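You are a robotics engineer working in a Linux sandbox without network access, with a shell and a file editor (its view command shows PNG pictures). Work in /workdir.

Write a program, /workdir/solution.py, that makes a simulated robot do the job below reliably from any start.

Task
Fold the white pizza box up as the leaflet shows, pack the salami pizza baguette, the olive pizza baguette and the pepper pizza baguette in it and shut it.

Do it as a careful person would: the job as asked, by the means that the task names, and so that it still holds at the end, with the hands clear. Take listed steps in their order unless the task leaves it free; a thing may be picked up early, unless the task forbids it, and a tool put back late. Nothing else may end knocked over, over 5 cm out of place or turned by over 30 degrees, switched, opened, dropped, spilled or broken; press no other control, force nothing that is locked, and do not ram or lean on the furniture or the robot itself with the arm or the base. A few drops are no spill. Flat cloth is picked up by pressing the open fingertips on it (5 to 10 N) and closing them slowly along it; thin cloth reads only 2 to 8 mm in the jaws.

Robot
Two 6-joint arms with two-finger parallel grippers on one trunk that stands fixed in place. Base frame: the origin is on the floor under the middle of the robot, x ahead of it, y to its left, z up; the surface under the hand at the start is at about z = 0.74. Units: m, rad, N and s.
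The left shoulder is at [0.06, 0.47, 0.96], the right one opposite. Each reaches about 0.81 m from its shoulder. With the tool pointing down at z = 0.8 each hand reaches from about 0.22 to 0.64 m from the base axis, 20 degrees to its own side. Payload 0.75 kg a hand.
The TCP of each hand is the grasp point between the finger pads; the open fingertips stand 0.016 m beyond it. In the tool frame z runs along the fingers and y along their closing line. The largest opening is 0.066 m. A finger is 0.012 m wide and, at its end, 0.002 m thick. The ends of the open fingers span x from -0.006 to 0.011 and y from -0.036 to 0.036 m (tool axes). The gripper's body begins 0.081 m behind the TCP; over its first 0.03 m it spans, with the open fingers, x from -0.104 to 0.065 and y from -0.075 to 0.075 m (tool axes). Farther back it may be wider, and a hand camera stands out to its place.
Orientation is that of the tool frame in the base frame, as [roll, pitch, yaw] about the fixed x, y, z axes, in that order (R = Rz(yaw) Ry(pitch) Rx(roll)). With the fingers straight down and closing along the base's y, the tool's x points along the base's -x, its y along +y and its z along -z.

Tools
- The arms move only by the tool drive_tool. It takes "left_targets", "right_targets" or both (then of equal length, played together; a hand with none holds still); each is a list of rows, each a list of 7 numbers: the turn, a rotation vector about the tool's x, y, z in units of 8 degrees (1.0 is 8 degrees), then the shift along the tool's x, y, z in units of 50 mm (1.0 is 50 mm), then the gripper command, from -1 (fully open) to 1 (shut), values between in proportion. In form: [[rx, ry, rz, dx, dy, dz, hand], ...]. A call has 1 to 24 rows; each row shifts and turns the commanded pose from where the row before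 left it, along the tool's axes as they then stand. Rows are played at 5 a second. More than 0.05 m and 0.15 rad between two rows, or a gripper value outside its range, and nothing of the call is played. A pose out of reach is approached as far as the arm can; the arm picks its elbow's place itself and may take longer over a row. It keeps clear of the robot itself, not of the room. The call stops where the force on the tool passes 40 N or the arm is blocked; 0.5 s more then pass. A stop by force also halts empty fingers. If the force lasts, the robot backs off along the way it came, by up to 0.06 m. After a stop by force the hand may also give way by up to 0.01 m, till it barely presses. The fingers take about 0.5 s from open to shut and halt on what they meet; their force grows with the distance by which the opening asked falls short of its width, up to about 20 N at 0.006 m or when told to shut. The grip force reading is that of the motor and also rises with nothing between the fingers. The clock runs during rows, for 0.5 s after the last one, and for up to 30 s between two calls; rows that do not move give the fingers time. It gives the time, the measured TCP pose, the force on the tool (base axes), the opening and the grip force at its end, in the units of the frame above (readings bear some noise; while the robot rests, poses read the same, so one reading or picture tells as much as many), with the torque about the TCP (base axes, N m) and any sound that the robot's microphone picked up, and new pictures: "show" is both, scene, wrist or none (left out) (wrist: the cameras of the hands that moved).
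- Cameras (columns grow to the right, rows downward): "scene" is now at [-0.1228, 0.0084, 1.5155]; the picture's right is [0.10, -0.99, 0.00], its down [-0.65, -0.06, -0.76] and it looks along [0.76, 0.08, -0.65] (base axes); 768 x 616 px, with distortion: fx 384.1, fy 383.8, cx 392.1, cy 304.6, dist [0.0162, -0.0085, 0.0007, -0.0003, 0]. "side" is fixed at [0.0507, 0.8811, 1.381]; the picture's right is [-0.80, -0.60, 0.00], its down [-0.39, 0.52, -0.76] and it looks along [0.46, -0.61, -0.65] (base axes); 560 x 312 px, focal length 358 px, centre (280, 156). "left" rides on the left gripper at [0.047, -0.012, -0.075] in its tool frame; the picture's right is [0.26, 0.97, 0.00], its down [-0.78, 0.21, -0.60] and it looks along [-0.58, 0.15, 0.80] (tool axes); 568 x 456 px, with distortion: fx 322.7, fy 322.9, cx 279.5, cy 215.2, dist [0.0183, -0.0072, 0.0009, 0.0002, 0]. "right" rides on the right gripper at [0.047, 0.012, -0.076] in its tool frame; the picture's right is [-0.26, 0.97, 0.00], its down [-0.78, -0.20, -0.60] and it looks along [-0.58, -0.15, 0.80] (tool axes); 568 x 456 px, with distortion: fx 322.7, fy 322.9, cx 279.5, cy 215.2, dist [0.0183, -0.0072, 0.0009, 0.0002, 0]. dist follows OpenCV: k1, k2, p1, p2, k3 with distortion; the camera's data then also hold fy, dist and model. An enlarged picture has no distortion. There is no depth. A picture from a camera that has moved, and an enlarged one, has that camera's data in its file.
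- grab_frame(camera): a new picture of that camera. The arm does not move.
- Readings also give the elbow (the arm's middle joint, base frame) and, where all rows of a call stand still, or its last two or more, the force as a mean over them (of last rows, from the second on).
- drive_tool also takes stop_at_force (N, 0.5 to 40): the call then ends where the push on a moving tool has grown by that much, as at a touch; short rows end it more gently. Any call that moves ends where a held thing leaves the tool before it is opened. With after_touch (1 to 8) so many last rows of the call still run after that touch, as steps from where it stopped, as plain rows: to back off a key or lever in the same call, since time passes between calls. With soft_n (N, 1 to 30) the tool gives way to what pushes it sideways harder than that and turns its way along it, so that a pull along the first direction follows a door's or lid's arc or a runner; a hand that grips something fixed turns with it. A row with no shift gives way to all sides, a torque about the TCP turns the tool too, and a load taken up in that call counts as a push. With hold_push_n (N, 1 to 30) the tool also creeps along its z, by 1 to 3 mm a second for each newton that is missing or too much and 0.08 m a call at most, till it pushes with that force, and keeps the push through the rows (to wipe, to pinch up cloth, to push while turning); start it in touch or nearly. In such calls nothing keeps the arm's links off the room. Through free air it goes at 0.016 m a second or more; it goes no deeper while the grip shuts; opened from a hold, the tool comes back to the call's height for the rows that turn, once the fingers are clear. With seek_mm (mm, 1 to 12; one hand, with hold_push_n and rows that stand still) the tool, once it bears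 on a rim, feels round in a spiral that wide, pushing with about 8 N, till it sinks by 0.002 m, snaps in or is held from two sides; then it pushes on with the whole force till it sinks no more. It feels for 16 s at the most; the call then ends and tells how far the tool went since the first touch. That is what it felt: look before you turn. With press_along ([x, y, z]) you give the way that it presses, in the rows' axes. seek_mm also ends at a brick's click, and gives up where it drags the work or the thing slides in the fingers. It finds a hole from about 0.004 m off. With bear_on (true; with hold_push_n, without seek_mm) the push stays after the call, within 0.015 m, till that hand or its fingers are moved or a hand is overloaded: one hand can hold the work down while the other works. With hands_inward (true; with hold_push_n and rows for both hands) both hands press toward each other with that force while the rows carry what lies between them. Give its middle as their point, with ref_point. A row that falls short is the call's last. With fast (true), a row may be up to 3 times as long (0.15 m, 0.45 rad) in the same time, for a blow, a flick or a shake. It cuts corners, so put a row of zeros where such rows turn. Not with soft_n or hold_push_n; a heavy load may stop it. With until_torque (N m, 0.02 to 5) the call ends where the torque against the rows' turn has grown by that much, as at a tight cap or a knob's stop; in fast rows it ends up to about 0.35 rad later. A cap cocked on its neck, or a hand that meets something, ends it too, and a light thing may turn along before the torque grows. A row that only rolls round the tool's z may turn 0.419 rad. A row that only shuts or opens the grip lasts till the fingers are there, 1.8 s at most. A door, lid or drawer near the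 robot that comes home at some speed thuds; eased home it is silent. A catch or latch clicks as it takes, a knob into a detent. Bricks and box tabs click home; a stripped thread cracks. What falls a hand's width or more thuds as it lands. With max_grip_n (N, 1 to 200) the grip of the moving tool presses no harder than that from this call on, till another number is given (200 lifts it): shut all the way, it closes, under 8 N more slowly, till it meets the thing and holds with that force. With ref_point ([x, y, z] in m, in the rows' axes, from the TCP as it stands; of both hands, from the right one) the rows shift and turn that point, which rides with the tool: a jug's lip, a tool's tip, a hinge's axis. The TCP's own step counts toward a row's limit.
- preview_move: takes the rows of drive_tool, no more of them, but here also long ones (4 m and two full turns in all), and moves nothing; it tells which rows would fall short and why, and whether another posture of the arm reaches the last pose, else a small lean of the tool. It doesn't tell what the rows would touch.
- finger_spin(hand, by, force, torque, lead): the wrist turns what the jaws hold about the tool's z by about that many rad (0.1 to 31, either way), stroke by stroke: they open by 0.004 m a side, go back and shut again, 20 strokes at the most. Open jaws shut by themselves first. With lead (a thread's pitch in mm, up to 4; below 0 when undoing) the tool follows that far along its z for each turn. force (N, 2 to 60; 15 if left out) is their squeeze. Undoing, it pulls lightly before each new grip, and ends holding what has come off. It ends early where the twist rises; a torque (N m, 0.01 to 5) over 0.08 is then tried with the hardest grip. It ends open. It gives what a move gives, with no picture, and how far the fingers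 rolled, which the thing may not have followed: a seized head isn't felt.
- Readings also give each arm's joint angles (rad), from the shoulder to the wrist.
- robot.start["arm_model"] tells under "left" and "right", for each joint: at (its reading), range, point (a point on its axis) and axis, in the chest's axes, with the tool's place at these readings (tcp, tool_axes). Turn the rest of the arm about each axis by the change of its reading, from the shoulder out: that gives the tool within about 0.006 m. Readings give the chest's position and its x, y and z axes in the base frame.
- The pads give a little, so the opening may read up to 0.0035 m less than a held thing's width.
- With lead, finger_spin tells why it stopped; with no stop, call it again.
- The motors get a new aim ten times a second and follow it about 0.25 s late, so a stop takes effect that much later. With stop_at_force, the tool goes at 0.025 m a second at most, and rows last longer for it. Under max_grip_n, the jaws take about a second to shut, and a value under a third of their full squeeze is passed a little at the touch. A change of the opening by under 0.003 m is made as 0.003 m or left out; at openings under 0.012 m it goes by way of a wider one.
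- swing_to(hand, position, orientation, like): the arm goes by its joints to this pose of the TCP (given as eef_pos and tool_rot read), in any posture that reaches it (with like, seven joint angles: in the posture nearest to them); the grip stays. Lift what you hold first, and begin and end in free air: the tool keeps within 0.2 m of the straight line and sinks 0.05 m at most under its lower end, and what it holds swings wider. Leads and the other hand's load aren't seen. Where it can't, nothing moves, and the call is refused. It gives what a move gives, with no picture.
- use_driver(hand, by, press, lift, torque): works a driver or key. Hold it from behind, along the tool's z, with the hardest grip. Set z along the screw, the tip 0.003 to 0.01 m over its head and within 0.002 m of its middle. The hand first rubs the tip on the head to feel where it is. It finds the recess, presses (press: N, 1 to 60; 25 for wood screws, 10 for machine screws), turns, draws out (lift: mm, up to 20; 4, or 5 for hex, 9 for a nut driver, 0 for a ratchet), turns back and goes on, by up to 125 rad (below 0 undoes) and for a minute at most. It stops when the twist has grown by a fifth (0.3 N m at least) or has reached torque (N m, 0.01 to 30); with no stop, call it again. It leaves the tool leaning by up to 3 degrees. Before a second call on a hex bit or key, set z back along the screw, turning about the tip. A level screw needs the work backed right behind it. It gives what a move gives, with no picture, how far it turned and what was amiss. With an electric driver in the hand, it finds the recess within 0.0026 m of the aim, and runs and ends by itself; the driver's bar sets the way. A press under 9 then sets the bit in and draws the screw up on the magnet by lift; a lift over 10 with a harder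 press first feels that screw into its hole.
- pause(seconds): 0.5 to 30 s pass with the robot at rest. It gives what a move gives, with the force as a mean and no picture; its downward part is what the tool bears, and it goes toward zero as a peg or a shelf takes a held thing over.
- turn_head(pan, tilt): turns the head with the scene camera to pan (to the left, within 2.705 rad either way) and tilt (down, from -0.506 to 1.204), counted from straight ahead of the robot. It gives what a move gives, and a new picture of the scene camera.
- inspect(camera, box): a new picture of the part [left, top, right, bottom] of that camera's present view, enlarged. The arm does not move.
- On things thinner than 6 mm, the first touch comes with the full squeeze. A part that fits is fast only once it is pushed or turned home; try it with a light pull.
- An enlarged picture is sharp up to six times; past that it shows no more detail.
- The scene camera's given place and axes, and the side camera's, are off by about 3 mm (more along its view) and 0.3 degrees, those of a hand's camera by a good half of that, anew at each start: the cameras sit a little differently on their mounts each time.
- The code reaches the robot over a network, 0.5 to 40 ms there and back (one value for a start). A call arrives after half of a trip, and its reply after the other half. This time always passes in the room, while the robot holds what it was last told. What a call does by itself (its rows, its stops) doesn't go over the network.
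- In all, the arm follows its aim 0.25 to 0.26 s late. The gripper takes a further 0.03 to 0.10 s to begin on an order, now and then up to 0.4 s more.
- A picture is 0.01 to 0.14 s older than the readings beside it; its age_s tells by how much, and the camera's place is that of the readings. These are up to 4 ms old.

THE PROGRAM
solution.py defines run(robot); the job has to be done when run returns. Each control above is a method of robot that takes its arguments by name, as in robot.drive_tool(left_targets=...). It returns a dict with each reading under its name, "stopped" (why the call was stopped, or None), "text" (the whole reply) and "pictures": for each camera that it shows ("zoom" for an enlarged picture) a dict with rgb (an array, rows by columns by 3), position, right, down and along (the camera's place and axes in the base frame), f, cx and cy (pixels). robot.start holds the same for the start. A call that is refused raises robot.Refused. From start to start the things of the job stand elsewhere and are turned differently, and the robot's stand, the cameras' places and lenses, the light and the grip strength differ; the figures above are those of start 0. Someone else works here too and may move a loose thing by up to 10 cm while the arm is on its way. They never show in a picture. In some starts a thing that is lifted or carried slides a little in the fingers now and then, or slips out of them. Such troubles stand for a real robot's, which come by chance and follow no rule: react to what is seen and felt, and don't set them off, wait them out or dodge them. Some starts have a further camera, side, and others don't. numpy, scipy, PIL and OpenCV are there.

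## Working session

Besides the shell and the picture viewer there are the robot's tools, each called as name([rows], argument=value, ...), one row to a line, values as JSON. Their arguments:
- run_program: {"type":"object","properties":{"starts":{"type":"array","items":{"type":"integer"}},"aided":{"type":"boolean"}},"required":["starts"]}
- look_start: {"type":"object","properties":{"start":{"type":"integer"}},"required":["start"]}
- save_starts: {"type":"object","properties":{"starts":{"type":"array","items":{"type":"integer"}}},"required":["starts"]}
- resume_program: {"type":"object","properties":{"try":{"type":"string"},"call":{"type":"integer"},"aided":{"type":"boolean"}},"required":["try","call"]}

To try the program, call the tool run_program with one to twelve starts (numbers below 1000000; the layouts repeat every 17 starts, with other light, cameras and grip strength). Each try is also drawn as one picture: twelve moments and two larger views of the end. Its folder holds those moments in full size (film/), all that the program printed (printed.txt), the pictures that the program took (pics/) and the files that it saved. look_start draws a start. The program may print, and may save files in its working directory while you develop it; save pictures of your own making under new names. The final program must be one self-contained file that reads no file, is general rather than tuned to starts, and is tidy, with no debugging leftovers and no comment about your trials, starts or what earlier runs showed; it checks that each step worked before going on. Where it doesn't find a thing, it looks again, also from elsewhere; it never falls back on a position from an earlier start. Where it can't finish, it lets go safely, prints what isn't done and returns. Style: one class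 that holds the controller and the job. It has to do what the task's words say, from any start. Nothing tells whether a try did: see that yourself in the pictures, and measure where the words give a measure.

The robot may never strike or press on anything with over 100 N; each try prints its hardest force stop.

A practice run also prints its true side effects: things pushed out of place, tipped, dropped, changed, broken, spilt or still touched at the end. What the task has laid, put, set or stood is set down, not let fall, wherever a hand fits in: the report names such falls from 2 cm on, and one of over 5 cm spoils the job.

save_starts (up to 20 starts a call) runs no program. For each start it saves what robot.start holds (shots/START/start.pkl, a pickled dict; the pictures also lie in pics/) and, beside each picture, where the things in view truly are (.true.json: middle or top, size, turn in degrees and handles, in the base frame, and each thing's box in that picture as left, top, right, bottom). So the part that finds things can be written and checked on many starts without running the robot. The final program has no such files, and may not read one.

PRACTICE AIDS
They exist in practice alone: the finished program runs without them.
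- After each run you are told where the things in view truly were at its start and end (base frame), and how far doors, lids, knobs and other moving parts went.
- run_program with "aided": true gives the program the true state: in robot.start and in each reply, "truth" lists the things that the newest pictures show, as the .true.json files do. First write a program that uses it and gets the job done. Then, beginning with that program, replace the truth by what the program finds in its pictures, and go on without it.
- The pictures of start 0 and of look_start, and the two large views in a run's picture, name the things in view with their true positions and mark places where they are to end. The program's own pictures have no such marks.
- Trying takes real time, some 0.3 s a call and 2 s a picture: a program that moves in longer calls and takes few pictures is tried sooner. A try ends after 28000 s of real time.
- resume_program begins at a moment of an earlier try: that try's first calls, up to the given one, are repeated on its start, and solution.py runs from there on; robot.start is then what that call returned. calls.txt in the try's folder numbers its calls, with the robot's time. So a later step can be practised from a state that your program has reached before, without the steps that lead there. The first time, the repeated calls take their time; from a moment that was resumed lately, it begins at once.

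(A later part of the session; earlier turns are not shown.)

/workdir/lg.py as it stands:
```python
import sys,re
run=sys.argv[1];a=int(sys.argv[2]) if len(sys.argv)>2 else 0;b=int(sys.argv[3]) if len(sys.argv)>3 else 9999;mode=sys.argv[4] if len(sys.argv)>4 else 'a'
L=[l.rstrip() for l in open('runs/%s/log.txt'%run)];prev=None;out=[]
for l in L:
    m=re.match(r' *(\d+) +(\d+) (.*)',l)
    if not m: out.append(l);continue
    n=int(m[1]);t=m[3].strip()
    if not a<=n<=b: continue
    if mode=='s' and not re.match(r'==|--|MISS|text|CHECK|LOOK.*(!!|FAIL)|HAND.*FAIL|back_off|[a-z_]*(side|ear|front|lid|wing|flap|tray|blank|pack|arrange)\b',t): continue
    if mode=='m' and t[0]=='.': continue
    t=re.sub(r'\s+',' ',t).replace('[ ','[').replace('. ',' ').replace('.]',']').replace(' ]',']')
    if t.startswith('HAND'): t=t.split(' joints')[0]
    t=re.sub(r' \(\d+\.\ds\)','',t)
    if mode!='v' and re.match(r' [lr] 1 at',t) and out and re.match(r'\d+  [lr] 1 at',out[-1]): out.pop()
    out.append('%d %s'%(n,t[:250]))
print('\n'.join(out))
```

```bash
cd /workdir && cat wrap.py
```

```text
"""dev wrapper round job.py: logs against the truth, checkpoints for resume_program"""
import json,glob,pickle,traceback,time,os
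from job import *
import job,boxm
np.set_printoptions(precision=1,suppress=True,linewidth=190)
CFG=json.load(open('/workdir/dev.json'))
TN=lambda h:'white pizza box '+h.replace('near wing','left lid wing').replace('far wing','right lid wing').replace('near','left').replace('far','right').replace('flap','lid flap')
SH=dict(zip(HINGE,'NS FS NB FB NF FF FW WT IW BW LID NW FWi FL'.split()))
TRACE='''drag survey drag_blank roll_wall tip_blank crease_side restore_blank fold_back_ear fold_front_ear fold_ears raise_front lock_front hold_box release_box raise_lid
fold_wing fold_flap arrange drag_tray grasp_baguette pack shut_lid push_lid back_off approach pinch carry crease let_go press_down park regain find_box'''.split()
def short(a):
    if isinstance(a,SimpleNamespace): return getattr(a,'name','view')
    if isinstance(a,(str,int)): return str(a)
    if isinstance(a,float): return '%.3g'%a
    if isinstance(a,tuple) and len(a)==3 and isinstance(a[0],np.ndarray): return str((a[0]*1000).round())
    if isinstance(a,(tuple,np.ndarray)) and len(a) in(2,3) and np.isscalar(a[0]): return str((np.array(a)*1000).round())
    return ''
class Dev(BoxPacker):
    def __init__(s,robot):
        s.f=open('log.txt','w');s.n=0;s.T={};s.depth=0;s.rec=[];s.first=0;s.adepth=0
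        super().__init__(robot);s.see(robot.start) if 0 else s.note(robot.start)
    def log(s,*a): print('%4d %5.0f'%(s.n,s.reading['time_s']),' '*s.depth,*a,file=s.f,flush=True)
    def note(s,r):
        if r.get('truth'):
            s.now={t['name']:t for t in r['truth']};s.T.update(s.now)
    def call(s,control,**k):
        s.n+=1
        try: r=super().call(control,**k)
        except RuntimeError: s.n-=CFG.get('refused_uncounted',0);raise
        s.note(r)
        extra=[l for l in r['text'].split('\n') if l and not l.startswith(('left_','right_','time_s','chest','head pan','left joints','right joints','stops so'))]
        if control in('drive_tool','swing_to') and (extra or r.get('stopped')): s.log('  text:',r.get('stopped'),str(extra)[:300])
        return r
    def play(s,arms,courses,*a,**k):
        try: return super().play(arms,courses,*a,**k)
        finally:
            for arm in arms:
                p,R,_=s.hand(arm,s.joints(arm));P,Q,w=s.hand(arm)
                s.rec.append(dict(kind='lag',n=s.n,arm=arm.name,aim=arm.aim.copy(),sent=arm.sent.copy(),way=arm.way.copy(),q=s.joints(arm),by=[f.name for f in traceback.extract_stack()][-8:-1],adrift=arm.adrift,z=p[2]))
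                s.log('  .',arm.name[0],'%d'%len(courses[0]),'at',(p*1000).round(1),'off',((p-P)*1000).round(1),'%.1f°'%np.degrees(np.linalg.norm(rotvec(R.T@Q))),'w %.1f/%.0f'%(s.width(arm)*1000,w*1000),'F',np.array(s.read(arm,'contact_force')).round(),' '.join(x for x in k if x!='may_stop'))
            if CFG.get('film') and any(f.name in CFG['film'] for f in traceback.extract_stack()) and traceback.extract_stack()[-2].name!='travel':
                s.call('inspect',camera='scene',box=s.dbox());s.log('   film',s.truth_line())
    def dbox(s):
        sc=s.scene;cam=np.array(sc['position']),np.array([sc['right'],sc['down'],sc['along']]).T
        px=project(sc,cam,s.card_points());return np.clip([px.min(0)-25,px.max(0)+25],0,(768,616)).astype(int).ravel().tolist()
    def true_state(s):
        if 'white pizza box' not in getattr(s,'now',{}): return None
        c,B=boxm.true_box(s.now);return np.r_[c,np.radians(heading(B[:,0]))],{h:s.now[TN(h)]['now'] for h in HINGE if TN(h) in s.now}
    def truth_line(s):
        t=s.true_state()
        if not t: return ''
        return 'true box %s %.1f '%((t[0][:2]*1000).round(),np.degrees(t[0][3]))+' '.join('%s%.0f'%(SH[h],a) for h,a in t[1].items() if abs(a)>2)
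    def refine(s,*a):
        r=super().refine(*a);s.share=r[2];return r
    def keep(s,kind,view,*args):
        s.rec.append(dict(kind=kind,n=s.n,thumb=view.picture['rgb'][::40,::40].copy(),pic={k:v for k,v in view.picture.items() if k!='rgb'},arm=view.arm and view.arm.name,reading={k:v for k,v in s.reading.items() if k not in('pictures','truth')},state=s.state.copy(),doubt=s.doubt.copy(),unseen=set(s.unseen),resting=s.resting.copy(),args=args,truth=s.true_state(),things=getattr(s,'now',None),aims=[(a.aim.copy(),a.opening) for a in s.arms]))
    def fit_box(s,view,*a):
        if s.T:
            for h in sorted(s.unseen) if len(s.unseen)<9 else []:
                if TN(h) not in s.now:
                    now=s.now;sc=s.scene;cam=np.array(sc['position']),np.array([sc['right'],sc['down'],sc['along']]).T
                    px=project(sc,cam,s.card_points()[CARD_PANEL==NAMES.index(h)].mean(0));s.call('inspect',camera='scene',box=np.clip([px-28,px+28],0,(768,616)).astype(int).ravel().tolist());s.now={**now,**s.now}
        s.keep('box',view,*a);t0=time.process_time();before=s.state[BOX].copy();ok=super().fit_box(view,*a);t=s.true_state();A=s.angles();bad=False
        line='LOOK %s %.2f (%.1fs) box %s %.1f'%('ok' if ok else 'FAIL',s.share,time.process_time()-t0,(s.state[BOX[:2]]*1000).round(),np.degrees(s.state[BOX[3]]))
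        if t:
            e=s.state[BOX]-t[0];line+=' err %s %.1f |'%((e[:2]*1000).round(1),np.degrees(e[3]))
            line+=' '.join('%s %.0f/%s%s'%(SH[h],A[h],'%.0f'%t[1][h] if h in t[1] else '?','!!' if abs(A[h]-t[1].get(h,A[h]))>7 else '') for h in HINGE if abs(A[h])>3 or abs(t[1].get(h,0))>3)
            if CFG.get('oracle') and (ok or a[0]>0.03):
                for h,v in t[1].items():
                    if abs(A[h]-v)>7: s.state[HINGE[h]]=s.resting[HINGE[h]-ANGLES[0]]=np.radians(v)
                if np.hypot(*e[:2])>0.006 or abs(e[3])>0.03: s.state[BOX]=t[0];line+=' BOX!!'
                ok=True
        else: line+=' |'+' '.join('%s %.0f'%(SH[h],A[h]) for h in HINGE if abs(A[h])>3)
        s.log(line,'unseen %s'%[SH[h] for h in s.unseen] if s.unseen else '');return ok
    def fit_hand(s,view):
        s.keep('hand',view);t0=time.process_time();q=s.joints(view.arm);p=s.hand(view.arm,q)[0];ok=super().fit_hand(view)
        s.log('HAND %s %s %.2f (%.1fs) tip moved %s'%(view.arm.name,'ok' if ok else 'FAIL',s.share,time.process_time()-t0,((s.hand(view.arm,q)[0]-p)*1000).round(1)),'joints',np.degrees(s.state[ARM[view.arm.name][:6]]).round(1),'base',(s.state[ARM[view.arm.name][6:9]]*1000).round(1));return ok
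    def make_view(s,*a): s.view=super().make_view(*a);return s.view
    def measure_table(s,view): s.keep('table',view);super().measure_table(view);s.log('TABLE edge %.3f free %s'%(s.edge,np.round(s.free,3).tolist()))
    def find_food(s):
        food=super().find_food();s.keep('food',s.view,s.free,s.tray);out=[]
        for k,v in [*food.items(),('tray',s.tray)]:
            t=getattr(s,'now',{}).get('baking tray' if k=='tray' else k+' pizza baguette')
            if v: out.append('%s %s %.0f'%(k,(v[0][:2]*1000).round(),v[1])+(' err %s %.0f'%(((v[0][:2]-t['centre'][:2])*1000).round(),(v[1]-t['yaw']+45)%90-45) if t else ''))
        s.log('FOOD',' | '.join(out));return food
    def sight_baguette(s,view,p,y,*a):
        s.keep('sight',view,p,y);r=super().sight_baguette(view,p,y,*a);s.log('SIGHT moved',((r[0]-p)*1000).round(1),r[1]-y);return r
    def attempt(s,aim,done,step):
        names=[p[0] for p in s.plan()];top=s.adepth==0;k=names.index(aim) if top else -1
        if top and k<s.first: return
        if top and k>CFG.get('until',99): raise SystemExit
        if top and k>s.first: s.checkpoint(k)
        s.adepth+=1;s.log('==' if top else '--',k,aim)
        def logged():
            try: step()
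            except RuntimeError as e: s.log('MISS',e,'<',' < '.join(f.name for f in traceback.extract_tb(e.__traceback__)[::-1] if f.name not in('traced','logged','<lambda>')));raise
        try: super().attempt(aim,done,logged)
        finally: s.adepth-=1
    def back_off(s):
        s.misses=getattr(s,'misses',0)+1
        if s.misses>CFG.get('misses',99):
            s.call('inspect',camera='scene',box=s.dbox());s.log('   film',s.truth_line());raise SystemExit
        super().back_off()
    def checkpoint(s,k):
        s.call('pause',seconds=0.5);r=s.reading
        d={n:v for n,v in s.__dict__.items() if n not in('robot','f','reading','rec','view','misses')};d['first']=k
        pickle.dump(d,open('ck_%.1f_%.4f_%.4f.pkl'%(r['time_s'],r['left_eef_pos'][0],r['right_eef_pos'][1]),'wb'));s.log('CHECKPOINT',k,'call',s.n)
    def resume(s):
        r=s.reading;key=lambda f:(lambda t,a,b:abs(t-r['time_s'])/3+abs(a-r['left_eef_pos'][0])*300+abs(b-r['right_eef_pos'][1])*300)(*map(float,f.split('ck_')[1][:-4].split('_')))
        f=min(glob.glob('/workdir/runs/*/ck_*.pkl'),key=key);s.__dict__.update(pickle.load(open(f,'rb')));s.log('resume',f,key(f))
def tracer(name):
    def traced(s,*a,**k):
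        s.log(name,*[x for x in map(short,a) if x]);s.depth+=1
        try: return getattr(base,name)(s,*a,**k)
        finally: s.depth-=1
    return traced
base=Dev
Dev=type('Dev',(base,),{n:tracer(n) for n in TRACE if hasattr(base,n) and n not in('regain','park')})
def run(robot):
    if robot.start['time_s']>0.5: robot.start.setdefault('pictures',{}).setdefault('scene',None)
    s=Dev(robot)
    try:
        if robot.start['time_s']>0.5: s.resume()
        s.run()
    except SystemExit: print('dev stop at call',s.n)
    except Exception: s.log(traceback.format_exc());print('CRASH',traceback.format_exc()[-300:])
    pickle.dump(s.rec,open('rec.pkl','wb'))
```

```bash
cd /workdir && python3 lg.py 066_start42 250 350 a | cut -c1-200
```

```text
250 CHECKPOINT 5 call 250
250 == 5 lock the front wall
250 lock_front
250 restore_blank
250 raise_front
250 approach left [-110 35 27]
252  l 26 at [-116.9 52.3 80.5] off [-0.9 -1.5 2.4] 0.4° w 30.0/30 F [0 -0 4]
253 LOOK ok 0.98 box [402 213] -0.1 err [0.1 -5.3] 0.0 |NS 82/84 FS 85/85 NB 85/84 FB 85/84 NF 89/90 FF 81/81
254 HAND left FAIL 0.28 tip moved [0 0 0]
255  l 1 at [-117.2 52.7 79.8] off [-1.2 -1.2 1.8] 0.3° w 30.0/30 F [0 0 4]
256  l 5 at [-108.5 32.4 30.1] off [1.2 -2.6 3.3] 0.6° w 30.0/30 F [-4 3 3]
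259  l 1 at [-109.8 35 26.1] off [-0.2 0 -0.7] 0.3° w 30.0/30 F [-1 -1 2]
259 pinch left
260  l 5 at [-109.3 35.9 26.1] off [0.3 0.9 -0.7] 0.3° w 1.9/0 F [-2 -1 5]
260 approach right [-75 -234 34] [-75 -234 76]
262  r 28 at [-73.3 -232.4 77.9] off [1.7 1.1 1.9] 0.4° w 0.0/0 F [-3 -3 3]
263 LOOK ok 0.98 box [402 213] -0.2 err [0.2 -5.4] -0.1 |NS 82/83 FS 85/? NB 85/83 FB 85/84 NF 89/90 FF 81/81
264 HAND right ok 0.79 tip moved [-0.1 0.2 0.1]
265  r 1 at [-73.6 -231.4 77.7] off [1.4 2.1 1.7] 0.4° w 0.0/0 F [-2 -3 3]
266  r 5 at [-74.8 -232.1 34.1] off [0.2 1.4 0.1] 0.3° w 0.0/0 F [-3 -6 4]
267  l 7 at [-99.6 34.3 85.6] off [1 -0.5 -1.3] 0.3° w 1.9/0 F [-1 -2 -7]
268  r 8 at [-70.6 -204.3 6] off [4.4 -2.8 -2] 0.6° w 0.0/0 F [-3 -12 4]
269  l 7 at [-102.9 34 27.2] off [2.7 -1 2.2] 0.7° w 1.9/0 F [-8 6 10]
269 carry [402 190]
270  l 22 at [-100.4 11.8 26.3] off [5.5 0.5 1.4] 0.7° w 1.9/0 F [-4 8 7]
270  r 22 at [-74.1 -137.3 91.6] off [0.7 -2.1 -1.8] 0.4° w 0.0/0 F [-4 -12 3]
271  r 18 at [-70.2 -67.2 56.4] off [4.8 4.9 15.9] 1.5° w 0.0/0 F [-6 -13 12]
272  r 11 at [-74.9 -67.5 49.8] off [0.1 4.5 9.2] 1.1° w 0.0/0 F [0 3 7]
272 let_go left 0.03 0.07
273  l 3 at [-101.1 33.3 25.3] off [4.5 -1.7 0.4] 0.7° w 29.8/30 F [-3 3 4] max_grip_n
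274  l 3 at [-102.2 57 90.1] off [1.1 -2 -0.6] 0.4° w 29.8/30 F [-1 -1 -6]
275  l 21 at [-89.4 408.4 310.8] off [-1.6 -0.3 2.5] 0.2° w 29.8/30 F [2 1 -4]
276 LOOK ok 0.87 box [409 190] 0.9 err [1 -5] 0.1 |NS 85/88 FS 87/87 NB 85/83 FB 85/84 NF 90/90 FF 90/94 FW 87/90 WT 90/70!! IW 14/39!!
276 approach left [45 -89 70] [45 -89 105]
278  l 25 at [44.6 -90.1 106.5] off [-0.4 -1.1 1.5] 0.4° w 59.1/60 F [-10 8 0]
279 LOOK ok 0.92 box [409 189] 0.9 err [0.7 -5.7] 0.1 |NS 83/87 FS 88/87 NB 85/83 FB 85/84 NF 90/89 FF 90/89 FW 84/86 WT 90/76!! IW 14/39!!
280 HAND left FAIL 0.56 tip moved [0 0 0]
281  l 1 at [44.7 -91 105.8] off [-0.3 -1.9 0.8] 0.5° w 59.1/60 F [-7 7 1]
282  l 4 at [43.6 -90.3 70.5] off [-1.4 -1.3 0.5] 0.3° w 59.1/60 F [1 -1 3]
284  l 1 at [44.9 -89 68.8] off [-0.1 0.1 -1.2] 0.2° w 59.1/60 F [-4 4 1]
285  l 7 at [44.3 -88.1 36.5] off [-0.7 -1 1.6] 0.3° w 49.2/50 F [-11 10 5]
286  r 3 at [-111.3 -90 100.8] off [1 -0.3 -0.1] 0.4° w 0.0/0 F [2 10 -4]
288  r 38 at [-115.3 -785.8 311.5] off [0 1.4 0.1] 0.2° w 31.0/30 F [-0 1 0]
289  l 4 at [45.9 -92.9 26.2] off [0.9 -2.3 5.1] 0.6° w 42.4/43 F [-8 7 6]
290 text: stopped in row 5 (left hand): the held thing left the tool; the commanded pose is now the measured one ['stopped in row 5 (left hand): the held thing left the tool; the commanded pose is now
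290  l 5 at [47.2 -98.9 16.4] off [0 0 0] 0.0° w 26.2/27 F [8 -8 2]
291  l 2 at [47.1 -98.6 16.2] off [2.1 -2 6.5] 0.8° w 26.4/27 F [8 -7 4]
292  l 6 at [51.4 -106 24.5] off [6.4 -3.5 14.5] 1.4° w 20.1/0 F [-11 9 4]
293  l 5 at [51.5 -107.9 35.7] off [6.5 -5.3 17.7] 1.9° w 13.5/0 F [-0 -0 -4]
294  l 6 at [50.1 -108.7 32.1] off [5.1 -7.3 20.2] 2.1° w 13.9/0 F [7 -8 0]
295  l 5 at [49.9 -106.1 27.1] off [4.9 -5 13.8] 1.6° w 8.2/0 F [-10 11 2]
296  l 5 at [49.3 -107.7 28.3] off [4.3 -3.7 16] 1.5° w 9.5/0 F [10 -8 -1]
297  l 5 at [49.8 -108.3 26] off [4.8 -5 12.7] 1.9° w 8.2/0 F [-8 9 2]
298  l 5 at [49.4 -108.3 28.7] off [4.4 -4.4 16.4] 1.9° w 9.7/0 F [9 -8 -1]
299  l 5 at [49.5 -108.4 25.5] off [4.5 -5.2 12.3] 1.6° w 8.2/0 F [-11 12 1]
300  l 5 at [50.1 -108.3 28.6] off [5.1 -4.4 16.4] 1.8° w 9.7/0 F [9 -9 -0]
301  l 5 at [49.6 -107.7 26] off [4.6 -4.5 12.8] 1.7° w 8.2/0 F [-11 11 1]
302  l 5 at [49 -108.4 29.2] off [4 -4.5 16.9] 1.9° w 9.7/0 F [11 -10 -2]
303  l 5 at [49.8 -107.6 26] off [4.8 -4.4 12.8] 1.6° w 8.2/0 F [-10 10 1]
304  l 5 at [49.1 -108.2 28.2] off [4.1 -4.2 15.9] 1.6° w 9.7/0 F [9 -8 -0]
305  l 5 at [49.7 -108.1 25.5] off [4.7 -4.9 12.3] 1.6° w 8.2/0 F [-11 11 0]
305 let_go left 0.04 0.07
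306  l 3 at [50.4 -107.7 24.6] off [5.4 -4.5 11.4] 1.8° w 40.3/40 F [4 -4 2] max_grip_n
307  l 3 at [47.2 -110.6 99.2] off [2.2 -3.8 16.1] 2.1° w 40.3/40 F [0 -1 -5]
310  l 27 at [-87.4 410.7 308.7] off [0.9 -0.6 0.4] 0.2° w 40.3/40 F [6 3 2]
314 LOOK ok 0.92 box [413 178] 0.8 err [0.5 -5.7] -0.2 |NS 83/? FS 86/? NB 85/83 FB 85/? NF 90/? FF 90/? FW 52/? WT 45/? IW 71/?
314 lock_front
314 restore_blank
314 raise_front
314 approach left [-109 35 27]
316  l 28 at [-114.9 53.2 78.4] off [0.2 -0.7 0.2] 0.3° w 31.2/30 F [-1 1 3]
317 LOOK ok 0.92 box [413 178] 0.9 err [0.6 -5.6] 0.0 |NS 83/86 FS 86/86 NB 85/83 FB 85/84 NF 90/86 FF 90/? FW 51/53 WT 45/52 IW 72/64!!
318 HAND left ok 0.85 tip moved [0.1 -0.3 0.2]
319  l 1 at [-114.4 53.6 77.9] off [0.8 -0.2 -0.3] 0.3° w 31.2/30 F [0 -0 3]
320  l 5 at [-106.9 32.7 28.4] off [2.5 -2.3 1.6] 0.4° w 31.2/30 F [-5 3 3]
322  l 1 at [-109.3 35.5 26.1] off [0 0.5 -0.7] 0.3° w 31.2/30 F [4 -3 -6]
322 pinch left
323  l 5 at [-110.6 35.2 26.3] off [-1.2 0.2 -0.5] 0.2° w 1.9/0 F [3 -4 -0]
323 approach right [-75 -145 22]
325  r 29 at [-71.9 -179.1 65.1] off [4.9 0.1 0] 0.7° w 0.0/0 F [-4 -5 3]
326 LOOK ok 0.94 box [412 178] 0.6 err [0.5 -5.7] 0.0 |NS 83/84 FS 85/? NB 85/83 FB 85/84 NF 90/86 FF 90/83 FW 51/52 WT 45/51 IW 69/62
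327 HAND right FAIL 0.40 tip moved [0 0 0]
328  r 1 at [-72.8 -179.7 62.4] off [4 -0.4 -2.6] 0.5° w 0.0/0 F [6 8 -4]
329  r 5 at [-70.3 -145.5 21.3] off [4.7 -0.1 -0.5] 0.6° w 0.0/0 F [-4 -7 3]
332  r 1 at [-76.7 -145.6 19.5] off [-1.7 -0.2 -2.2] 0.4° w 0.0/0 F [6 8 -6]
333  l 2 at [-103.7 33.3 26.3] off [1.9 -1.7 1.3] 0.6° w 1.9/0 F [-6 4 7]
333 carry [402 190]
334  l 10 at [-111.2 47.4 26.1] off [3.5 -1.3 1.1] 0.7° w 1.9/0 F [6 -3 -0]
334  r 10 at [-85.6 -101.3 36.7] off [0.1 -3.2 -4.8] 0.6° w 0.0/0 F [-5 -10 3]
335 text: stopped in row 3 (right hand): the force on the tool passed its limit at 40 N (the readings are from after the stop); the commanded pose is now the measured one ['stopped in row 3 (right han
335  r 3 at [-46.5 -100.9 25.8] off [0 0 0] 0.0° w 0.0/0 F [0 -2 1]
335 MISS the arm was stopped: stopped in row 3 (right hand): the force on the tool passed its limit at 40 N (the readings are from after the stop); the commanded pose is now the measured one < play < 
335 back_off
336  l 3 at [-98.4 42.7 26.4] off [7.2 7.7 1.4] 2.0° w 20.3/20 F [1 -1 2] max_grip_n
337  l 6 at [-98.1 66.6 87.3] off [5.2 7.7 -3.5] 2.0° w 20.3/20 F [0 -2 -6]
339  r 3 at [-49.4 -100.8 21.7] off [-0.5 0.3 0.2] 0.2° w 18.1/18 F [-5 -6 -0] max_grip_n
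340  r 6 at [-58.4 -139.8 76.4] off [0 0.5 -2.3] 0.2° w 18.1/18 F [6 9 -5]
341  l 21 at [-92.6 413.7 311] off [-4.7 5 2.6] 2.3° w 29.3/30 F [2 0 -5]
343  r 28 at [-94.3 -789.3 311.3] off [1 0.8 -0.1] 0.2° w 30.0/30 F [7 -3 1]
343 find_box
345 LOOK ok 0.89 box [409 235] 4.0 err [0.6 -5.8] -0.0 |NS 81/? FS 85/? NB 85/83 FB 85/84 NF 90/? FF 90/? FW 52/? WT 43/? IW 66/?
346 LOOK ok 0.93 box [409 235] 3.9 err [0.3 -5.8] -0.1 |NS 81/? FS 84/? NB 84/83 FB 84/84 NF 90/? FF 90/? FW 51/? WT 44/? IW 66/?
346 lock_front
346 restore_blank
346 approach left [-110 35 27]
348  l 26 at [-114.3 59.7 76.8] off [3.3 5.9 -1.1] 2.1° w 32.3/34 F [0 1 4]
349 LOOK ok 0.91 box [408 235] 3.9 err [0.5 -6.1] 0.1 |NS 81/84 FS 84/84 NB 84/83 FB 84/84 NF 90/90 FF 90/? FW 52/52 WT 43/48 IW 66/61
350 HAND left FAIL 0.53 tip moved [0 0 0]
```

```bash
cd /workdir && python3 lg.py 066_start43 0 999 s | grep -n -A12 "== 5" | cut -c1-200 | head -40; python3 lg.py 066_start44 0 999 s | grep -A22 "== 5" | cut -c1-200;  python3 lg.py 066_start34 0 999 s | grep -A16 "== 5" | cut -c1-200
```

```text
32:308 == 5 lock the front wall
33-308 lock_front
34-308 restore_blank
35-308 raise_front
36-312 HAND left FAIL 0.62 tip moved [0 0 0]
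37-335 LOOK ok 0.85 box [405 188] 1.2 err [-2.6 -0.9] 0.1 |NS 83/87 FS 88/87 NB 86/85 FB 84/84 NF 90/89 FF 90/89 FW 84/86 WT 91/73!! IW 16/47!!
38-338 LOOK ok 0.92 box [405 188] 1.2 err [-2.6 -0.8] 0.1 |NS 86/87 FS 88/87 NB 85/85 FB 85/84 NF 90/89 FF 90/89 FW 83/86 WT 91/74!! IW 16/47!!
39-339 HAND left FAIL 0.47 tip moved [0 0 0]
40-373 lock_front
41-373 restore_blank
42-377 HAND left FAIL 0.56 tip moved [0 0 0]
43-388 raise_front
44-392 HAND left FAIL 0.55 tip moved [0 0 0]
310 == 5 lock the front wall
310 lock_front
310 restore_blank
310 raise_front
313 HAND left FAIL 0.50 tip moved [0 0 0]
337 LOOK ok 0.89 box [410 246] 1.1 err [-0.9 4.5] -0.1 |NS 90/90 FS 90/90 NB 85/84 FB 85/84 NF 90/91 FF 89/89 FW 84/85 WT 61/92!! IW 125/19!!
340 LOOK ok 0.91 box [409 246] 1.1 err [-0.9 4.3] -0.1 |NS 90/90 FS 90/90 NB 85/84 FB 85/84 NF 90/90 FF 89/89 FW 85/86 WT 61/93!! IW 124/18!!
341 HAND left FAIL 0.15 tip moved [0 0 0]
345 text: stopped in row 1 (left hand): the force on the tool passed its limit at 44 N (the readings are from after the stop); the commanded pose is now the measured one ['stopped in row 1 (left hand)
345 MISS the arm was stopped: stopped in row 1 (left hand): the force on the tool passed its limit at 44 N (the readings are from after the stop); the commanded pose is now the measured one < play < p
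345 back_off
356 lock_front
356 restore_blank
358 LOOK ok 0.80 box [401 250] -2.4 err [-1.1 3.9] -0.1 |NS 83/83 FS 85/85 NB 85/84 FB 85/84 NF 58/89!! FF 81/? FW 46/49 WT 50/55 IW 18/7!!
359 HAND left FAIL 0.47 tip moved [0 0 0]
369 raise_front
371 LOOK ok 0.85 box [403 336] -0.8 err [-0.7 4] -0.1 |NS 82/82 FS 85/85 NB 85/84 FB 84/84 NF 57/89!! FF 80/? FW 46/49 WT 49/55 IW 20/7!!
372 HAND left FAIL 0.47 tip moved [0 0 0]
380 LOOK ok 0.76 box [401 338] -1.1 err [-0.5 5.3] -0.2 |NS 83/83 FS 85/85 NB 84/84 FB 86/84 NF 57/89!! FF 79/88!! FW 51/49 WT 43/54!! IW 13/7
381 HAND right FAIL 0.37 tip moved [0 0 0]
388 text: None ["right hand out of reach, approached as far as the arm can: row 9 (row 9: the arm can't take that pose from this posture; short by 0.006 m and 0.035 rad)"]
388 MISS the arm was stopped: out of reach < play < play < carry < raise_front < lock_front
388 back_off
343 == 5 lock the front wall
343 lock_front
343 restore_blank
343 raise_front
347 HAND left FAIL 0.17 tip moved [0 0 0]
356 HAND right FAIL 0.61 tip moved [0 0 0]
371 LOOK FAIL 0.62 box [412 190] 0.0 err [-3.6 7.4] -0.8 |NS 90/90 FS 90/90 NB 86/84 FB 83/84 NF 90/89 FF 90/89 FW 90/87 WT 90/91 IW 13/31!! unseen ['FS', 'FF', 'NS', 'FW', 'IW', 'NF', 'WT']
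372 LOOK ok 0.78 box [419 186] 1.8 err [3.3 3.2] 1.0 |NS 78/90!! FS 91/90 NB 85/84 FB 82/84 NF 90/89 FF 84/89 FW 93/87 WT 109/92!! IW 76/31!! BW 4/1 FL -3/?
375 LOOK FAIL 0.46 box [419 186] 1.8 err [3.7 4.2] 1.0 |NS 78/90!! FS 91/90 NB 85/84 FB 82/84 NF 90/90 FF 84/89 FW 93/87 WT 109/94!! IW 76/31!! BW 4/1 FL -3/?
376 LOOK FAIL 0.49 box [419 186] 1.8 err [3.7 4.2] 1.0 |NS 78/90!! FS 91/90 NB 85/84 FB 82/84 NF 90/90 FF 84/89 FW 93/87 WT 109/94!! IW 76/31!! BW 4/1 FL -3/?
376 MISS the box can't be made out < look < approach < lock_front
376 back_off
388 CHECKPOINT 6 call 388
388 == 6 raise the lid
388 raise_lid
391 LOOK ok 0.84 box [402 157] 2.9 err [-3 3.6] 0.3 |NS 82/83 FS 85/85 NB 84/84 FB 84/84 NF 87/88 FF 84/85 FW 91/37!! WT 110/70!! IW 76/18!!
402 LOOK FAIL 0.09 box [402 157] 2.9 err [7 9.3] -2.0 |NS 81/92!! FS 85/88 NB 84/84 FB 84/84 NF 87/105!! FF 84/113!! FW 91/53!! WT 110/84!! IW 76/33!!
```

```bash
cd /workdir && for n in 35 38 39 40 41 46 43; do echo "#### $n"; python3 lg.py 066_start$n 0 999 a | awk '/== 5/{p=1} /== 6/{p=0} p' | awk '/carry/{c++} c==1' | head -48 | grep -v "let_go\|approach" | sed 's/|NS.*FW/|FW/; s/ F \[/ [/; s/the commanded.*//' | cut -c1-130 | awk 'NR>=3' | grep -v " l 2[0-9] at\| r 3[0-9] at\| l 1 at" | head -22; done
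```

```text
#### 35
394  r 22 at [-75.6 -210.3 89.3] off [1.9 -1.2 -4.3] 0.7° w 0.0/0 [5 10 -4]
395  r 18 at [-69.4 -66.5 59.3] off [5.6 5.6 18.7] 1.8° w 0.0/0 [0 -2 15]
396  r 10 at [-75.7 -65.8 50.9] off [-0.7 6.2 10.4] 1.4° w 0.0/0 [1 5 7]
397  l 3 at [-101.5 36.1 25.5] off [4.1 1.1 0.6] 0.7° w 29.9/30 [-3 3 -1] max_grip_n
398  l 3 at [-104.2 60.9 89.1] off [-0.9 1.9 -1.6] 0.4° w 29.9/30 [0 -1 -6]
400 LOOK ok 0.90 box [407 201] 0.9 err [-2.8 -4.2] -0.1 |FW 85/87 WT 95/88!! IW 16/28!!
402 LOOK ok 0.90 box [407 201] 0.9 err [-2.7 -4.4] -0.1 |FW 85/87 WT 96/92 IW 17/27!!
403 HAND left FAIL 0.53 tip moved [0 0 0]
405  l 4 at [45.8 -90.3 63.8] off [0.8 -0.6 -0.6] 0.2° w 56.9/58 [3 -1 3]
406  l 6 at [47.1 -89.2 36.3] off [2.1 -2.1 1.3] 0.3° w 50.0/50 [-9 6 3]
407  r 3 at [-110.9 -90.9 98.5] off [-0.7 1.4 -2.5] 0.3° w 0.0/0 [4 13 -4]
410  l 4 at [49.2 -94 27.9] off [4.2 -3.3 6.9] 1.2° w 42.5/43 [-7 6 7]
411  l 5 at [50.4 -100.4 16.1] off [5.4 -3.9 6.3] 1.0° w 25.6/27 [-10 10 7]
412  l 2 at [50.4 -100.3 15.1] off [5.4 -3.7 5.3] 1.0° w 25.2/27 [-9 9 7]
413  l 6 at [48.3 -103.4 15.2] off [3.3 -0.8 5.2] 0.5° w 8.6/0 [-11 11 8]
414  l 5 at [47.5 -103.5 17.6] off [2.5 -1 -0.4] 0.5° w 8.6/0 [3 -1 -5]
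415  l 5 at [47.4 -105.3 18] off [2.4 -1.5 5.7] 0.5° w 10.1/0 [12 -9 2]
416  l 5 at [47 -103.8 15.1] off [2 -0.9 1.9] 0.3° w 8.3/0 [-11 10 3]
417 text: None ['heard: click, click']
417  l 5 at [46.7 -104.3 18.2] off [1.7 -0.3 6] 0.3° w 9.7/0 [10 -8 2]
418  l 5 at [45.6 -103.3 14.4] off [0.6 -0.1 1.2] 0.1° w 8.3/0 [-11 11 2]
419  l 3 at [46 -103.7 14.2] off [1 -0.6 1] 0.3° w 40.3/40 [6 -5 0] max_grip_n
#### 38
345  r 22 at [-77.7 -158.4 91.9] off [2.1 -0.6 -1.7] 0.6° w 0.0/0 [-4 -13 2]
346  r 18 at [-74.9 -64.4 53.8] off [0.1 7.7 13.2] 1.5° w 0.0/0 [-6 -8 9]
347  r 11 at [-76.4 -67 47.8] off [-1.4 5 7.2] 0.8° w 0.0/0 [0 0 6]
348  l 3 at [-104.9 31.7 23.6] off [0.7 -3.3 -1.4] 0.6° w 30.1/30 [-2 2 3] max_grip_n
349  l 3 at [-104.9 55 88.7] off [-1.6 -3.9 -2] 0.9° w 30.1/30 [0 0 -5]
351 LOOK ok 0.93 box [405 191] 1.3 err [1.3 1.1] 0.2 |FW 85/86 WT 92/86 IW 16/26!!
354 LOOK ok 0.92 box [405 191] 1.2 err [0.9 1] 0.2 |FW 85/87 WT 92/90 IW 16/26!!
355 HAND left FAIL 0.52 tip moved [0 0 0]
357  l 4 at [44.9 -88.9 68.7] off [-0.1 0.4 1.6] 0.2° w 59.1/59 [3 -2 4]
361  l 7 at [46.2 -89.6 33.7] off [1.2 -2.5 -1.2] 0.3° w 49.5/50 [-6 7 5]
362  r 3 at [-107.5 -87.9 96.9] off [0.9 3.7 -4.1] 0.3° w 0.0/0 [3 13 -5]
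364  r 42 at [-108.1 -780.4 310.7] off [-1.1 3.8 -0.4] 0.5° w 29.0/30 [-4 2 -2]
365  l 4 at [47.2 -93.1 24.3] off [2.2 -2.5 3.2] 0.5° w 43.0/43 [-9 10 8]
366 text: stopped in row 5 (left hand): the held thing left the tool; 
366  l 5 at [48.1 -100.3 14.3] off [0 0 0] 0.0° w 28.1/27 [10 -10 2]
367  l 2 at [46.8 -97.5 13.7] off [1.8 -0.9 4] 0.6° w 27.6/27 [11 -11 1]
368  l 6 at [48.4 -105.8 25.3] off [3.4 -3.2 15.3] 1.1° w 20.0/0 [-11 11 3]
369  l 5 at [50.1 -108.4 35.7] off [5.1 -5.9 17.7] 1.7° w 14.7/0 [9 -9 -4]
370  l 6 at [49.2 -106.5 31.2] off [4.2 -5.8 19.5] 1.8° w 14.7/0 [10 -12 -2]
371  l 5 at [48.9 -103.8 27.6] off [3.9 -3.1 14.2] 1.4° w 8.5/0 [-11 13 2]
372  l 5 at [49.6 -105.7 29.4] off [4.6 -1.9 17.1] 1.4° w 9.4/0 [11 -11 -3]
373  l 5 at [48.9 -107 29] off [3.9 -3.7 15.7] 1.3° w 8.5/0 [-12 14 1]
#### 39
394  r 22 at [-83 -135.3 93.2] off [-0.6 0.8 -0.5] 0.5° w 0.0/0 [-5 -13 2]
395  r 17 at [-70.5 -65.2 59.5] off [4.5 6.9 18.9] 2.4° w 0.0/0 [3 2 12]
396  r 11 at [-77.9 -65 49.7] off [-2.9 7.1 9.1] 1.4° w 0.0/0 [1 3 6]
397  l 3 at [-106.2 37.5 25.7] off [-0.6 2.5 0.7] 0.9° w 29.9/30 [0 -0 -1] max_grip_n
398  l 3 at [-103.7 59.4 87.5] off [-0.4 0.5 -3.2] 0.2° w 29.9/30 [-1 0 -5]
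400 LOOK ok 0.86 box [402 192] 0.8 err [-1.9 -2.7] -0.3 |FW 85/86 WT 93/81!! IW 16/37!!
402 LOOK ok 0.92 box [402 192] 0.8 err [-1.6 -2.6] -0.1 |FW 85/86 WT 93/84!! IW 16/37!!
403 HAND left FAIL 0.49 tip moved [0 0 0]
405  l 4 at [46.1 -93.5 65.6] off [1.1 -4 -0.4] 0.2° w 59.2/59 [2 -1 2]
409  l 6 at [46.7 -89.6 37.6] off [1.7 -2.5 2.6] 0.8° w 50.0/50 [-6 4 3]
410  r 3 at [-106.2 -90.6 98.3] off [-1 2.1 -2.7] 0.7° w 0.0/0 [3 12 -5]
412  r 41 at [-111.5 -792 309.8] off [-1.1 2.1 1.6] 0.2° w 28.9/30 [2 0 3]
413  l 4 at [47.6 -93.2 25.2] off [2.6 -2.5 4.1] 0.8° w 42.2/43 [-8 8 6]
414 text: stopped in row 5 (left hand): the held thing left the tool; 
414  l 5 at [48.9 -99.5 17.5] off [0 0 0] 0.0° w 25.5/27 [7 -6 4]
415  l 2 at [47.6 -98 17.8] off [2.6 -1.4 8] 0.7° w 25.8/27 [-8 7 0]
416  l 6 at [52.4 -104.2 24.6] off [7.4 -1.7 14.7] 1.5° w 17.0/0 [-10 10 4]
417  l 5 at [52.4 -107.6 36.7] off [7.4 -5 18.7] 1.9° w 8.2/0 [6 -5 -4]
418 text: None ['heard: click, click']
418  l 5 at [50.3 -109.3 30.9] off [5.3 -5.3 18.7] 1.7° w 9.5/0 [8 -9 -0]
419  l 5 at [50 -107.3 26.7] off [5 -4.1 13.4] 1.7° w 8.2/0 [-10 11 1]
420  l 5 at [50.8 -107.9 30] off [5.8 -4 17.7] 1.7° w 9.5/0 [10 -9 -1]
#### 40
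360  r 22 at [-78.3 -153.8 91] off [1.2 -2 -2.5] 0.4° w 0.0/0 [-5 -13 2]
361  r 18 at [-70.5 -67.2 58] off [4.5 4.9 17.4] 1.7° w 0.0/0 [-8 -15 15]
362  r 11 at [-76.8 -69.1 46.6] off [-1.8 3 6] 0.8° w 0.0/0 [2 5 6]
363  l 3 at [-102.9 33.7 25.1] off [2.8 -1.3 0.2] 0.6° w 29.9/30 [-3 2 3] max_grip_n
364  l 3 at [-103.8 59.7 88] off [-0.4 0.8 -2.7] 0.6° w 29.9/30 [-1 -0 -5]
366 LOOK ok 0.89 box [406 190] 0.5 err [-3.8 1] 0.2 |FW 85/87 WT 92/93 IW 16/24!!
369 LOOK ok 0.94 box [406 190] 0.5 err [-3.3 1.2] 0.2 |FW 85/87 WT 92/94 IW 16/24!!
370 HAND left FAIL 0.52 tip moved [0 0 0]
372  l 4 at [40.6 -88.9 64.2] off [-4.4 0.5 -2.7] 0.6° w 59.0/59 [-5 4 2]
375  l 6 at [47.1 -88.2 36.5] off [2.1 -1.1 1.5] 0.7° w 50.0/50 [-2 1 3]
376  r 3 at [-110.2 -93.5 98] off [-1.6 -1.3 -2.9] 0.3° w 0.0/0 [4 12 -5]
378  r 42 at [-102 -786.8 310.2] off [-2.7 2.1 0.8] 0.2° w 31.0/30 [0 -1 4]
379  l 4 at [47.6 -92.1 26.2] off [2.6 -1.4 5.1] 1.0° w 43.2/43 [-9 9 8]
380 text: stopped in row 5 (left hand): the held thing left the tool; 
380  l 5 at [48.2 -99.3 17.9] off [0 0 0] 0.0° w 26.3/27 [7 -8 3]
381  l 2 at [47.1 -97.9 18.1] off [2.1 -1.3 8.4] 0.6° w 26.6/27 [-6 5 2]
382  l 6 at [52.5 -104.4 24.9] off [7.5 -1.9 14.9] 1.3° w 18.4/0 [-13 12 4]
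383  l 5 at [52.5 -107.4 35.2] off [7.5 -4.9 17.2] 1.6° w 11.5/0 [6 -5 -4]
384  l 5 at [50.1 -109.9 32.2] off [5.1 -7.6 20.2] 2.3° w 10.4/0 [10 -12 -1]
385  l 5 at [50 -106.4 25.3] off [5 -3.6 12] 1.5° w 8.3/0 [-13 14 1]
386  l 5 at [50.5 -108.5 29.1] off [5.5 -4.5 16.8] 1.5° w 9.7/0 [10 -11 -1]
387  l 5 at [50.2 -107.1 25.4] off [5.2 -3.9 12.2] 1.4° w 8.3/0 [-13 15 1]
#### 41
466  r 22 at [-78.3 -216.1 94.1] off [3.3 -2.3 0.5] 0.9° w 0.0/0 [6 10 -3]
467  r 17 at [-69 -68 57.3] off [6 4 16.7] 2.1° w 0.0/0 [3 4 8]
468  r 11 at [-74.3 -65.5 54.2] off [0.7 6.6 13.6] 2.1° w 0.0/0 [0 3 8]
469  l 3 at [-103 34.3 22.9] off [2.6 -0.7 -2] 0.5° w 30.0/30 [-1 1 4] max_grip_n
470  l 3 at [-104 58.3 84.6] off [-0.7 -0.7 -6.2] 0.9° w 30.0/30 [-1 -0 -6]
472 LOOK ok 0.85 box [416 199] 2.1 err [-4.6 1.8] 0.2 |FW 84/86 WT 83/83 IW 7/29!!
474 LOOK ok 0.96 box [416 199] 2.1 err [-4.6 1.7] 0.2 |FW 84/86 WT 84/86 IW 8/28!!
475 HAND left FAIL 0.60 tip moved [0 0 0]
477  l 4 at [41.9 -92.3 81.9] off [-3.1 -3.4 1] 0.6° w 58.9/60 [1 -1 4]
481  l 10 at [44.4 -87.5 35.4] off [-0.6 -0.4 0.5] 0.4° w 50.3/50 [-10 9 5]
482  r 3 at [-112.1 -90.8 103.6] off [1.2 1.1 2.6] 1.2° w 0.0/0 [3 12 -4]
485  l 4 at [46 -92.6 25.6] off [1 -2 4.5] 0.6° w 42.8/43 [-10 9 7]
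486 text: stopped in row 5 (left hand): the held thing left the tool; 
486  l 5 at [47.5 -99.4 13.8] off [0 0 0] 0.0° w 25.8/27 [5 -4 3]
487  l 2 at [47 -98.2 13.7] off [2 -1.6 3.9] 0.7° w 26.0/27 [1 -2 0]
488  l 6 at [50.5 -106.6 25] off [5.5 -4 15] 1.8° w 8.4/0 [-3 3 2]
489  l 5 at [50.5 -107.4 31.6] off [5.5 -4.8 13.6] 1.9° w 8.3/0 [3 -3 -6]
490  l 5 at [50.1 -109.4 28.1] off [5.1 -5.5 15.8] 1.6° w 9.2/0 [12 -11 -1]
491  l 5 at [50.5 -107.5 26.3] off [5.5 -4.1 13] 2.0° w 8.3/0 [-12 12 1]
492 text: None ['heard: click, click']
492  l 5 at [50.5 -107.4 28.3] off [5.5 -3.5 16.1] 1.6° w 9.2/0 [10 -9 -0]
493  l 5 at [48.5 -108 26.9] off [3.5 -4.6 13.6] 1.8° w 8.3/0 [-12 12 1]
#### 46
303  r 22 at [-99.1 -116.8 90.4] off [-1.5 -0.8 -3.2] 1.0° w 0.0/0 [-5 -9 3]
304  r 16 at [-73.6 -67.6 46.8] off [1.4 4.5 6.2] 1.2° w 0.0/0 [0 4 7]
305  r 12 at [-76.5 -68.7 44.5] off [-1.5 3.3 3.9] 0.6° w 0.0/0 [2 4 6]
306  l 3 at [-106 34.2 28] off [-0.4 -0.8 3] 0.6° w 30.2/30 [2 -4 -2] max_grip_n
307  l 3 at [-105.9 58.5 87.6] off [-2.5 -0.5 -3.1] 0.3° w 30.2/30 [5 -6 -5]
310 LOOK ok 0.80 box [378 91] 0.9 err [1.2 1.1] 0.1 |FW 83/86 WT 100/87!! IW 16/39!!
313 LOOK FAIL 0.59 box [378 91] 0.9 err [1.4 1.7] 0.1 |FW 83/86 WT 100/88!! IW 16/39!!
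314 LOOK ok 0.81 box [380 92] 1.0 err [4.2 1.9] 0.2 |FW 84/86 WT 100/88!! IW 16/39!!
315 HAND left FAIL 0.50 tip moved [0 0 0]
317  l 4 at [47.2 -88.2 60.4] off [2.2 2 -1.3] 0.3° w 57.2/57 [2 -2 3]
321  l 5 at [44.9 -86.6 33.5] off [-0.1 0.4 -1.5] 0.3° w 50.4/50 [10 -16 -4]
322  r 3 at [-112.5 -94.4 95.2] off [-1 -0.7 -5.7] 1.0° w 0.0/0 [4 9 -6]
324  r 47 at [-89.4 -701.6 312.8] off [-0.1 -0 3.4] 0.5° w 30.9/30 [-4 2 -2]
325  l 4 at [47.6 -92.4 25] off [2.6 -1.7 3.9] 0.7° w 43.4/43 [-3 6 6]
326 text: stopped in row 4 (left hand): the held thing left the tool; 
326  l 5 at [47.5 -95.6 15.9] off [0 0 0] 0.0° w 28.6/27 [-4 7 1]
327  l 2 at [48.6 -101.8 22.9] off [3.6 -5.2 13.1] 1.5° w 27.3/27 [-10 13 2]
328  l 6 at [47.9 -106.6 24.9] off [2.9 -4.1 14.9] 1.7° w 22.1/0 [-8 16 5]
329  l 5 at [47.5 -109.8 33.7] off [2.5 -7.3 15.7] 1.7° w 21.3/0 [-1 1 -5]
330  l 7 at [47.5 -107.6 34.1] off [2.5 -10.1 22.9] 2.2° w 22.4/0 [8 -14 0]
331  l 5 at [49.4 -103.2 28] off [4.4 -6.4 14.4] 1.6° w 13.5/0 [-5 8 1]
332  l 5 at [50.6 -106.5 30.7] off [5.6 -5.2 18.9] 1.5° w 14.8/0 [8 -13 -1]
#### 43
329  r 22 at [-72.1 -152.4 89.5] off [-1.5 -1.2 -4] 0.5° w 0.0/0 [-5 -12 2]
330  r 19 at [-75.6 -66 49.1] off [-0.6 6.1 8.5] 1.4° w 0.0/0 [-7 -8 7]
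331  r 12 at [-81.1 -69.4 43.2] off [-6.1 2.6 2.6] 1.2° w 0.0/0 [2 4 7]
332  l 3 at [-105.9 31.5 24.7] off [-0.3 -3.5 -0.3] 0.4° w 29.9/30 [-2 3 4] max_grip_n
333  l 3 at [-104.6 56.6 89.6] off [-1.3 -2.3 -1.1] 0.4° w 29.9/30 [-1 -1 -6]
335 LOOK ok 0.85 box [405 188] 1.2 err [-2.6 -0.9] 0.1 |FW 84/86 WT 91/73!! IW 16/47!!
338 LOOK ok 0.92 box [405 188] 1.2 err [-2.6 -0.8] 0.1 |FW 83/86 WT 91/74!! IW 16/47!!
339 HAND left FAIL 0.47 tip moved [0 0 0]
341  l 4 at [43.9 -88.6 64.8] off [-1.1 0.7 -2.9] 0.5° w 58.7/59 [2 -1 3]
345  l 7 at [47.7 -89.7 36.3] off [2.7 -2.6 1.3] 0.4° w 48.6/50 [-10 10 2]
346  r 3 at [-111.1 -87.9 96.5] off [-3 0.6 -4.4] 1.2° w 0.0/0 [3 12 -4]
348  r 42 at [-113.7 -777.8 312.7] off [-2.2 1.7 -0.1] 0.8° w 31.0/30 [-3 1 -3]
349  l 4 at [49.5 -95 29.6] off [4.5 -4.3 8.5] 1.5° w 42.5/43 [-2 2 7]
350  l 5 at [49.9 -100 16.8] off [4.9 -3.4 7] 1.2° w 25.9/27 [-9 8 7]
351  l 2 at [49.8 -99.9 16.1] off [4.8 -3.3 6.3] 1.2° w 25.9/27 [-8 9 7]
352  l 6 at [51.8 -105.9 17.1] off [6.8 -3.4 7.1] 0.8° w 12.2/0 [-10 10 8]
353  l 5 at [50.2 -107.7 22.2] off [5.2 -5.1 4.2] 1.1° w 8.3/0 [10 -8 -5]
354  l 5 at [47.1 -107.7 21.5] off [2.1 -3.8 9.2] 0.7° w 9.7/0 [9 -10 1]
355  l 5 at [48.1 -106.1 17] off [3.1 -2.9 3.8] 1.0° w 7.9/0 [-10 11 4]
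356  l 5 at [46.7 -106.3 20.2] off [1.7 -2.2 7.9] 0.7° w 10.1/0 [10 -9 2]
357  l 5 at [47.7 -105.3 16.9] off [2.7 -2.4 3.6] 1.0° w 7.9/0 [-9 9 4]
358  l 5 at [46.1 -105.2 19.2] off [1.1 -1.1 6.9] 0.7° w 10.1/0 [9 -8 2]
```

```bash
cd /workdir && python3 lg.py 066_start43 358 373 a | cut -c1-170 | grep -v " l 5 at"; for n in 34 35 38 39 40 41 42 43 44 46; do python3 lg.py 066_start$n 0 999 a | awk '/== 5/{p=1} /== 6/{p=0} p' | awk '/carry/{c++} c==1' | grep LOOK | head -1 | cut -c1-170; done; ls runs/066_start43/pics | sed -n '1,400p' | awk -F_ '$1>=100' | grep png | tr '\n' ' ' | cut -c1-900
```

```text
365 let_go left 0.04 0.07
366  l 3 at [47.9 -104.1 16.5] off [2.9 -0.9 3.3] 0.7° w 40.3/40 F [-10 9 3] max_grip_n
367  l 3 at [45.1 -108.5 85.9] off [0.1 -1.6 2.7] 0.6° w 40.0/40 F [0 1 -5]
369  l 27 at [-88.6 420.4 311.3] off [0.4 -1.2 2] 0.2° w 40.0/40 F [7 3 3]
373 LOOK ok 0.89 box [402 182] 1.0 err [-2.9 -0.7] -0.0 |NS 84/? FS 86/? NB 85/85 FB 85/? NF 90/? FF 90/? FW 50/? WT 47/? IW 70/?
373 lock_front
373 restore_blank
373 approach left [-109 35 27]
371 LOOK FAIL 0.62 box [412 190] 0.0 err [-3.6 7.4] -0.8 |NS 90/90 FS 90/90 NB 86/84 FB 83/84 NF 90/89 FF 90/89 FW 90/87 WT 90/91 IW 13/31!! unseen ['FS', 'FF', 'NS', 'FW
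400 LOOK ok 0.90 box [407 201] 0.9 err [-2.8 -4.2] -0.1 |NS 89/89 FS 90/90 NB 85/85 FB 84/84 NF 90/89 FF 90/92 FW 85/87 WT 95/88!! IW 16/28!!
351 LOOK ok 0.93 box [405 191] 1.3 err [1.3 1.1] 0.2 |NS 89/89 FS 88/89 NB 83/84 FB 83/83 NF 90/89 FF 90/89 FW 85/86 WT 92/86 IW 16/26!!
400 LOOK ok 0.86 box [402 192] 0.8 err [-1.9 -2.7] -0.3 |NS 85/88 FS 88/88 NB 86/85 FB 84/84 NF 90/89 FF 90/89 FW 85/86 WT 93/81!! IW 16/37!!
366 LOOK ok 0.89 box [406 190] 0.5 err [-3.8 1] 0.2 |NS 90/89 FS 88/89 NB 83/84 FB 84/84 NF 90/89 FF 90/89 FW 85/87 WT 92/93 IW 16/24!!
472 LOOK ok 0.85 box [416 199] 2.1 err [-4.6 1.8] 0.2 |NS 88/88 FS 88/88 NB 85/85 FB 85/85 NF 90/89 FF 90/90 FW 84/86 WT 83/83 IW 7/29!!
276 LOOK ok 0.87 box [409 190] 0.9 err [1 -5] 0.1 |NS 85/88 FS 87/87 NB 85/83 FB 85/84 NF 90/90 FF 90/94 FW 87/90 WT 90/70!! IW 14/39!!
335 LOOK ok 0.85 box [405 188] 1.2 err [-2.6 -0.9] 0.1 |NS 83/87 FS 88/87 NB 86/85 FB 84/84 NF 90/89 FF 90/89 FW 84/86 WT 91/73!! IW 16/47!!
337 LOOK ok 0.89 box [410 246] 1.1 err [-0.9 4.5] -0.1 |NS 90/90 FS 90/90 NB 85/84 FB 85/84 NF 90/91 FF 89/89 FW 84/85 WT 61/92!! IW 125/19!!
310 LOOK ok 0.80 box [378 91] 0.9 err [1.2 1.1] 0.1 |NS 86/90 FS 90/90 NB 86/84 FB 84/84 NF 90/89 FF 90/89 FW 83/86 WT 100/87!! IW 16/39!!
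101_zoom.png 102_left.png 115_zoom.png 116_zoom.png 119_zoom.png 120_left.png 136_zoom.png 137_zoom.png 142_zoom.png 143_right.png 152_zoom.png 153_left.png 172_zoom.png 173_zoom.png 174_zoom.png 176_zoom.png 177_left.png 192_zoom.png 193_zoom.png 195_zoom.png 196_left.png 210_zoom.png 211_zoom.png 213_zoom.png 214_left.png 229_zoom.png 230_zoom.png 232_zoom.png 233_left.png 246_zoom.png 247_zoom.png 249_zoom.png 250_left.png 268_zoom.png 269_zoom.png 275_zoom.png 276_right.png 284_zoom.png 285_left.png 299_zoom.png 301_zoom.png 302_left.png 316_zoom.png 319_zoom.png 320_left.png 334_zoom.png 337_zoom.png 338_left.png 349_zoom.png 354_zoom.png 358_zoom.png 359_left.png 368_zoom.png 369_right.png 383_zoom.png 387_zoom.png 388_left.png 420_zoom.png 421_zoom.png 422_zoom.png 423_zoom.png 426_zoom.png 427_left.png 438_zoom.png 442_zoom.png 443_left.png 452_zoom.png 453_right.png 471_scene.pn
```

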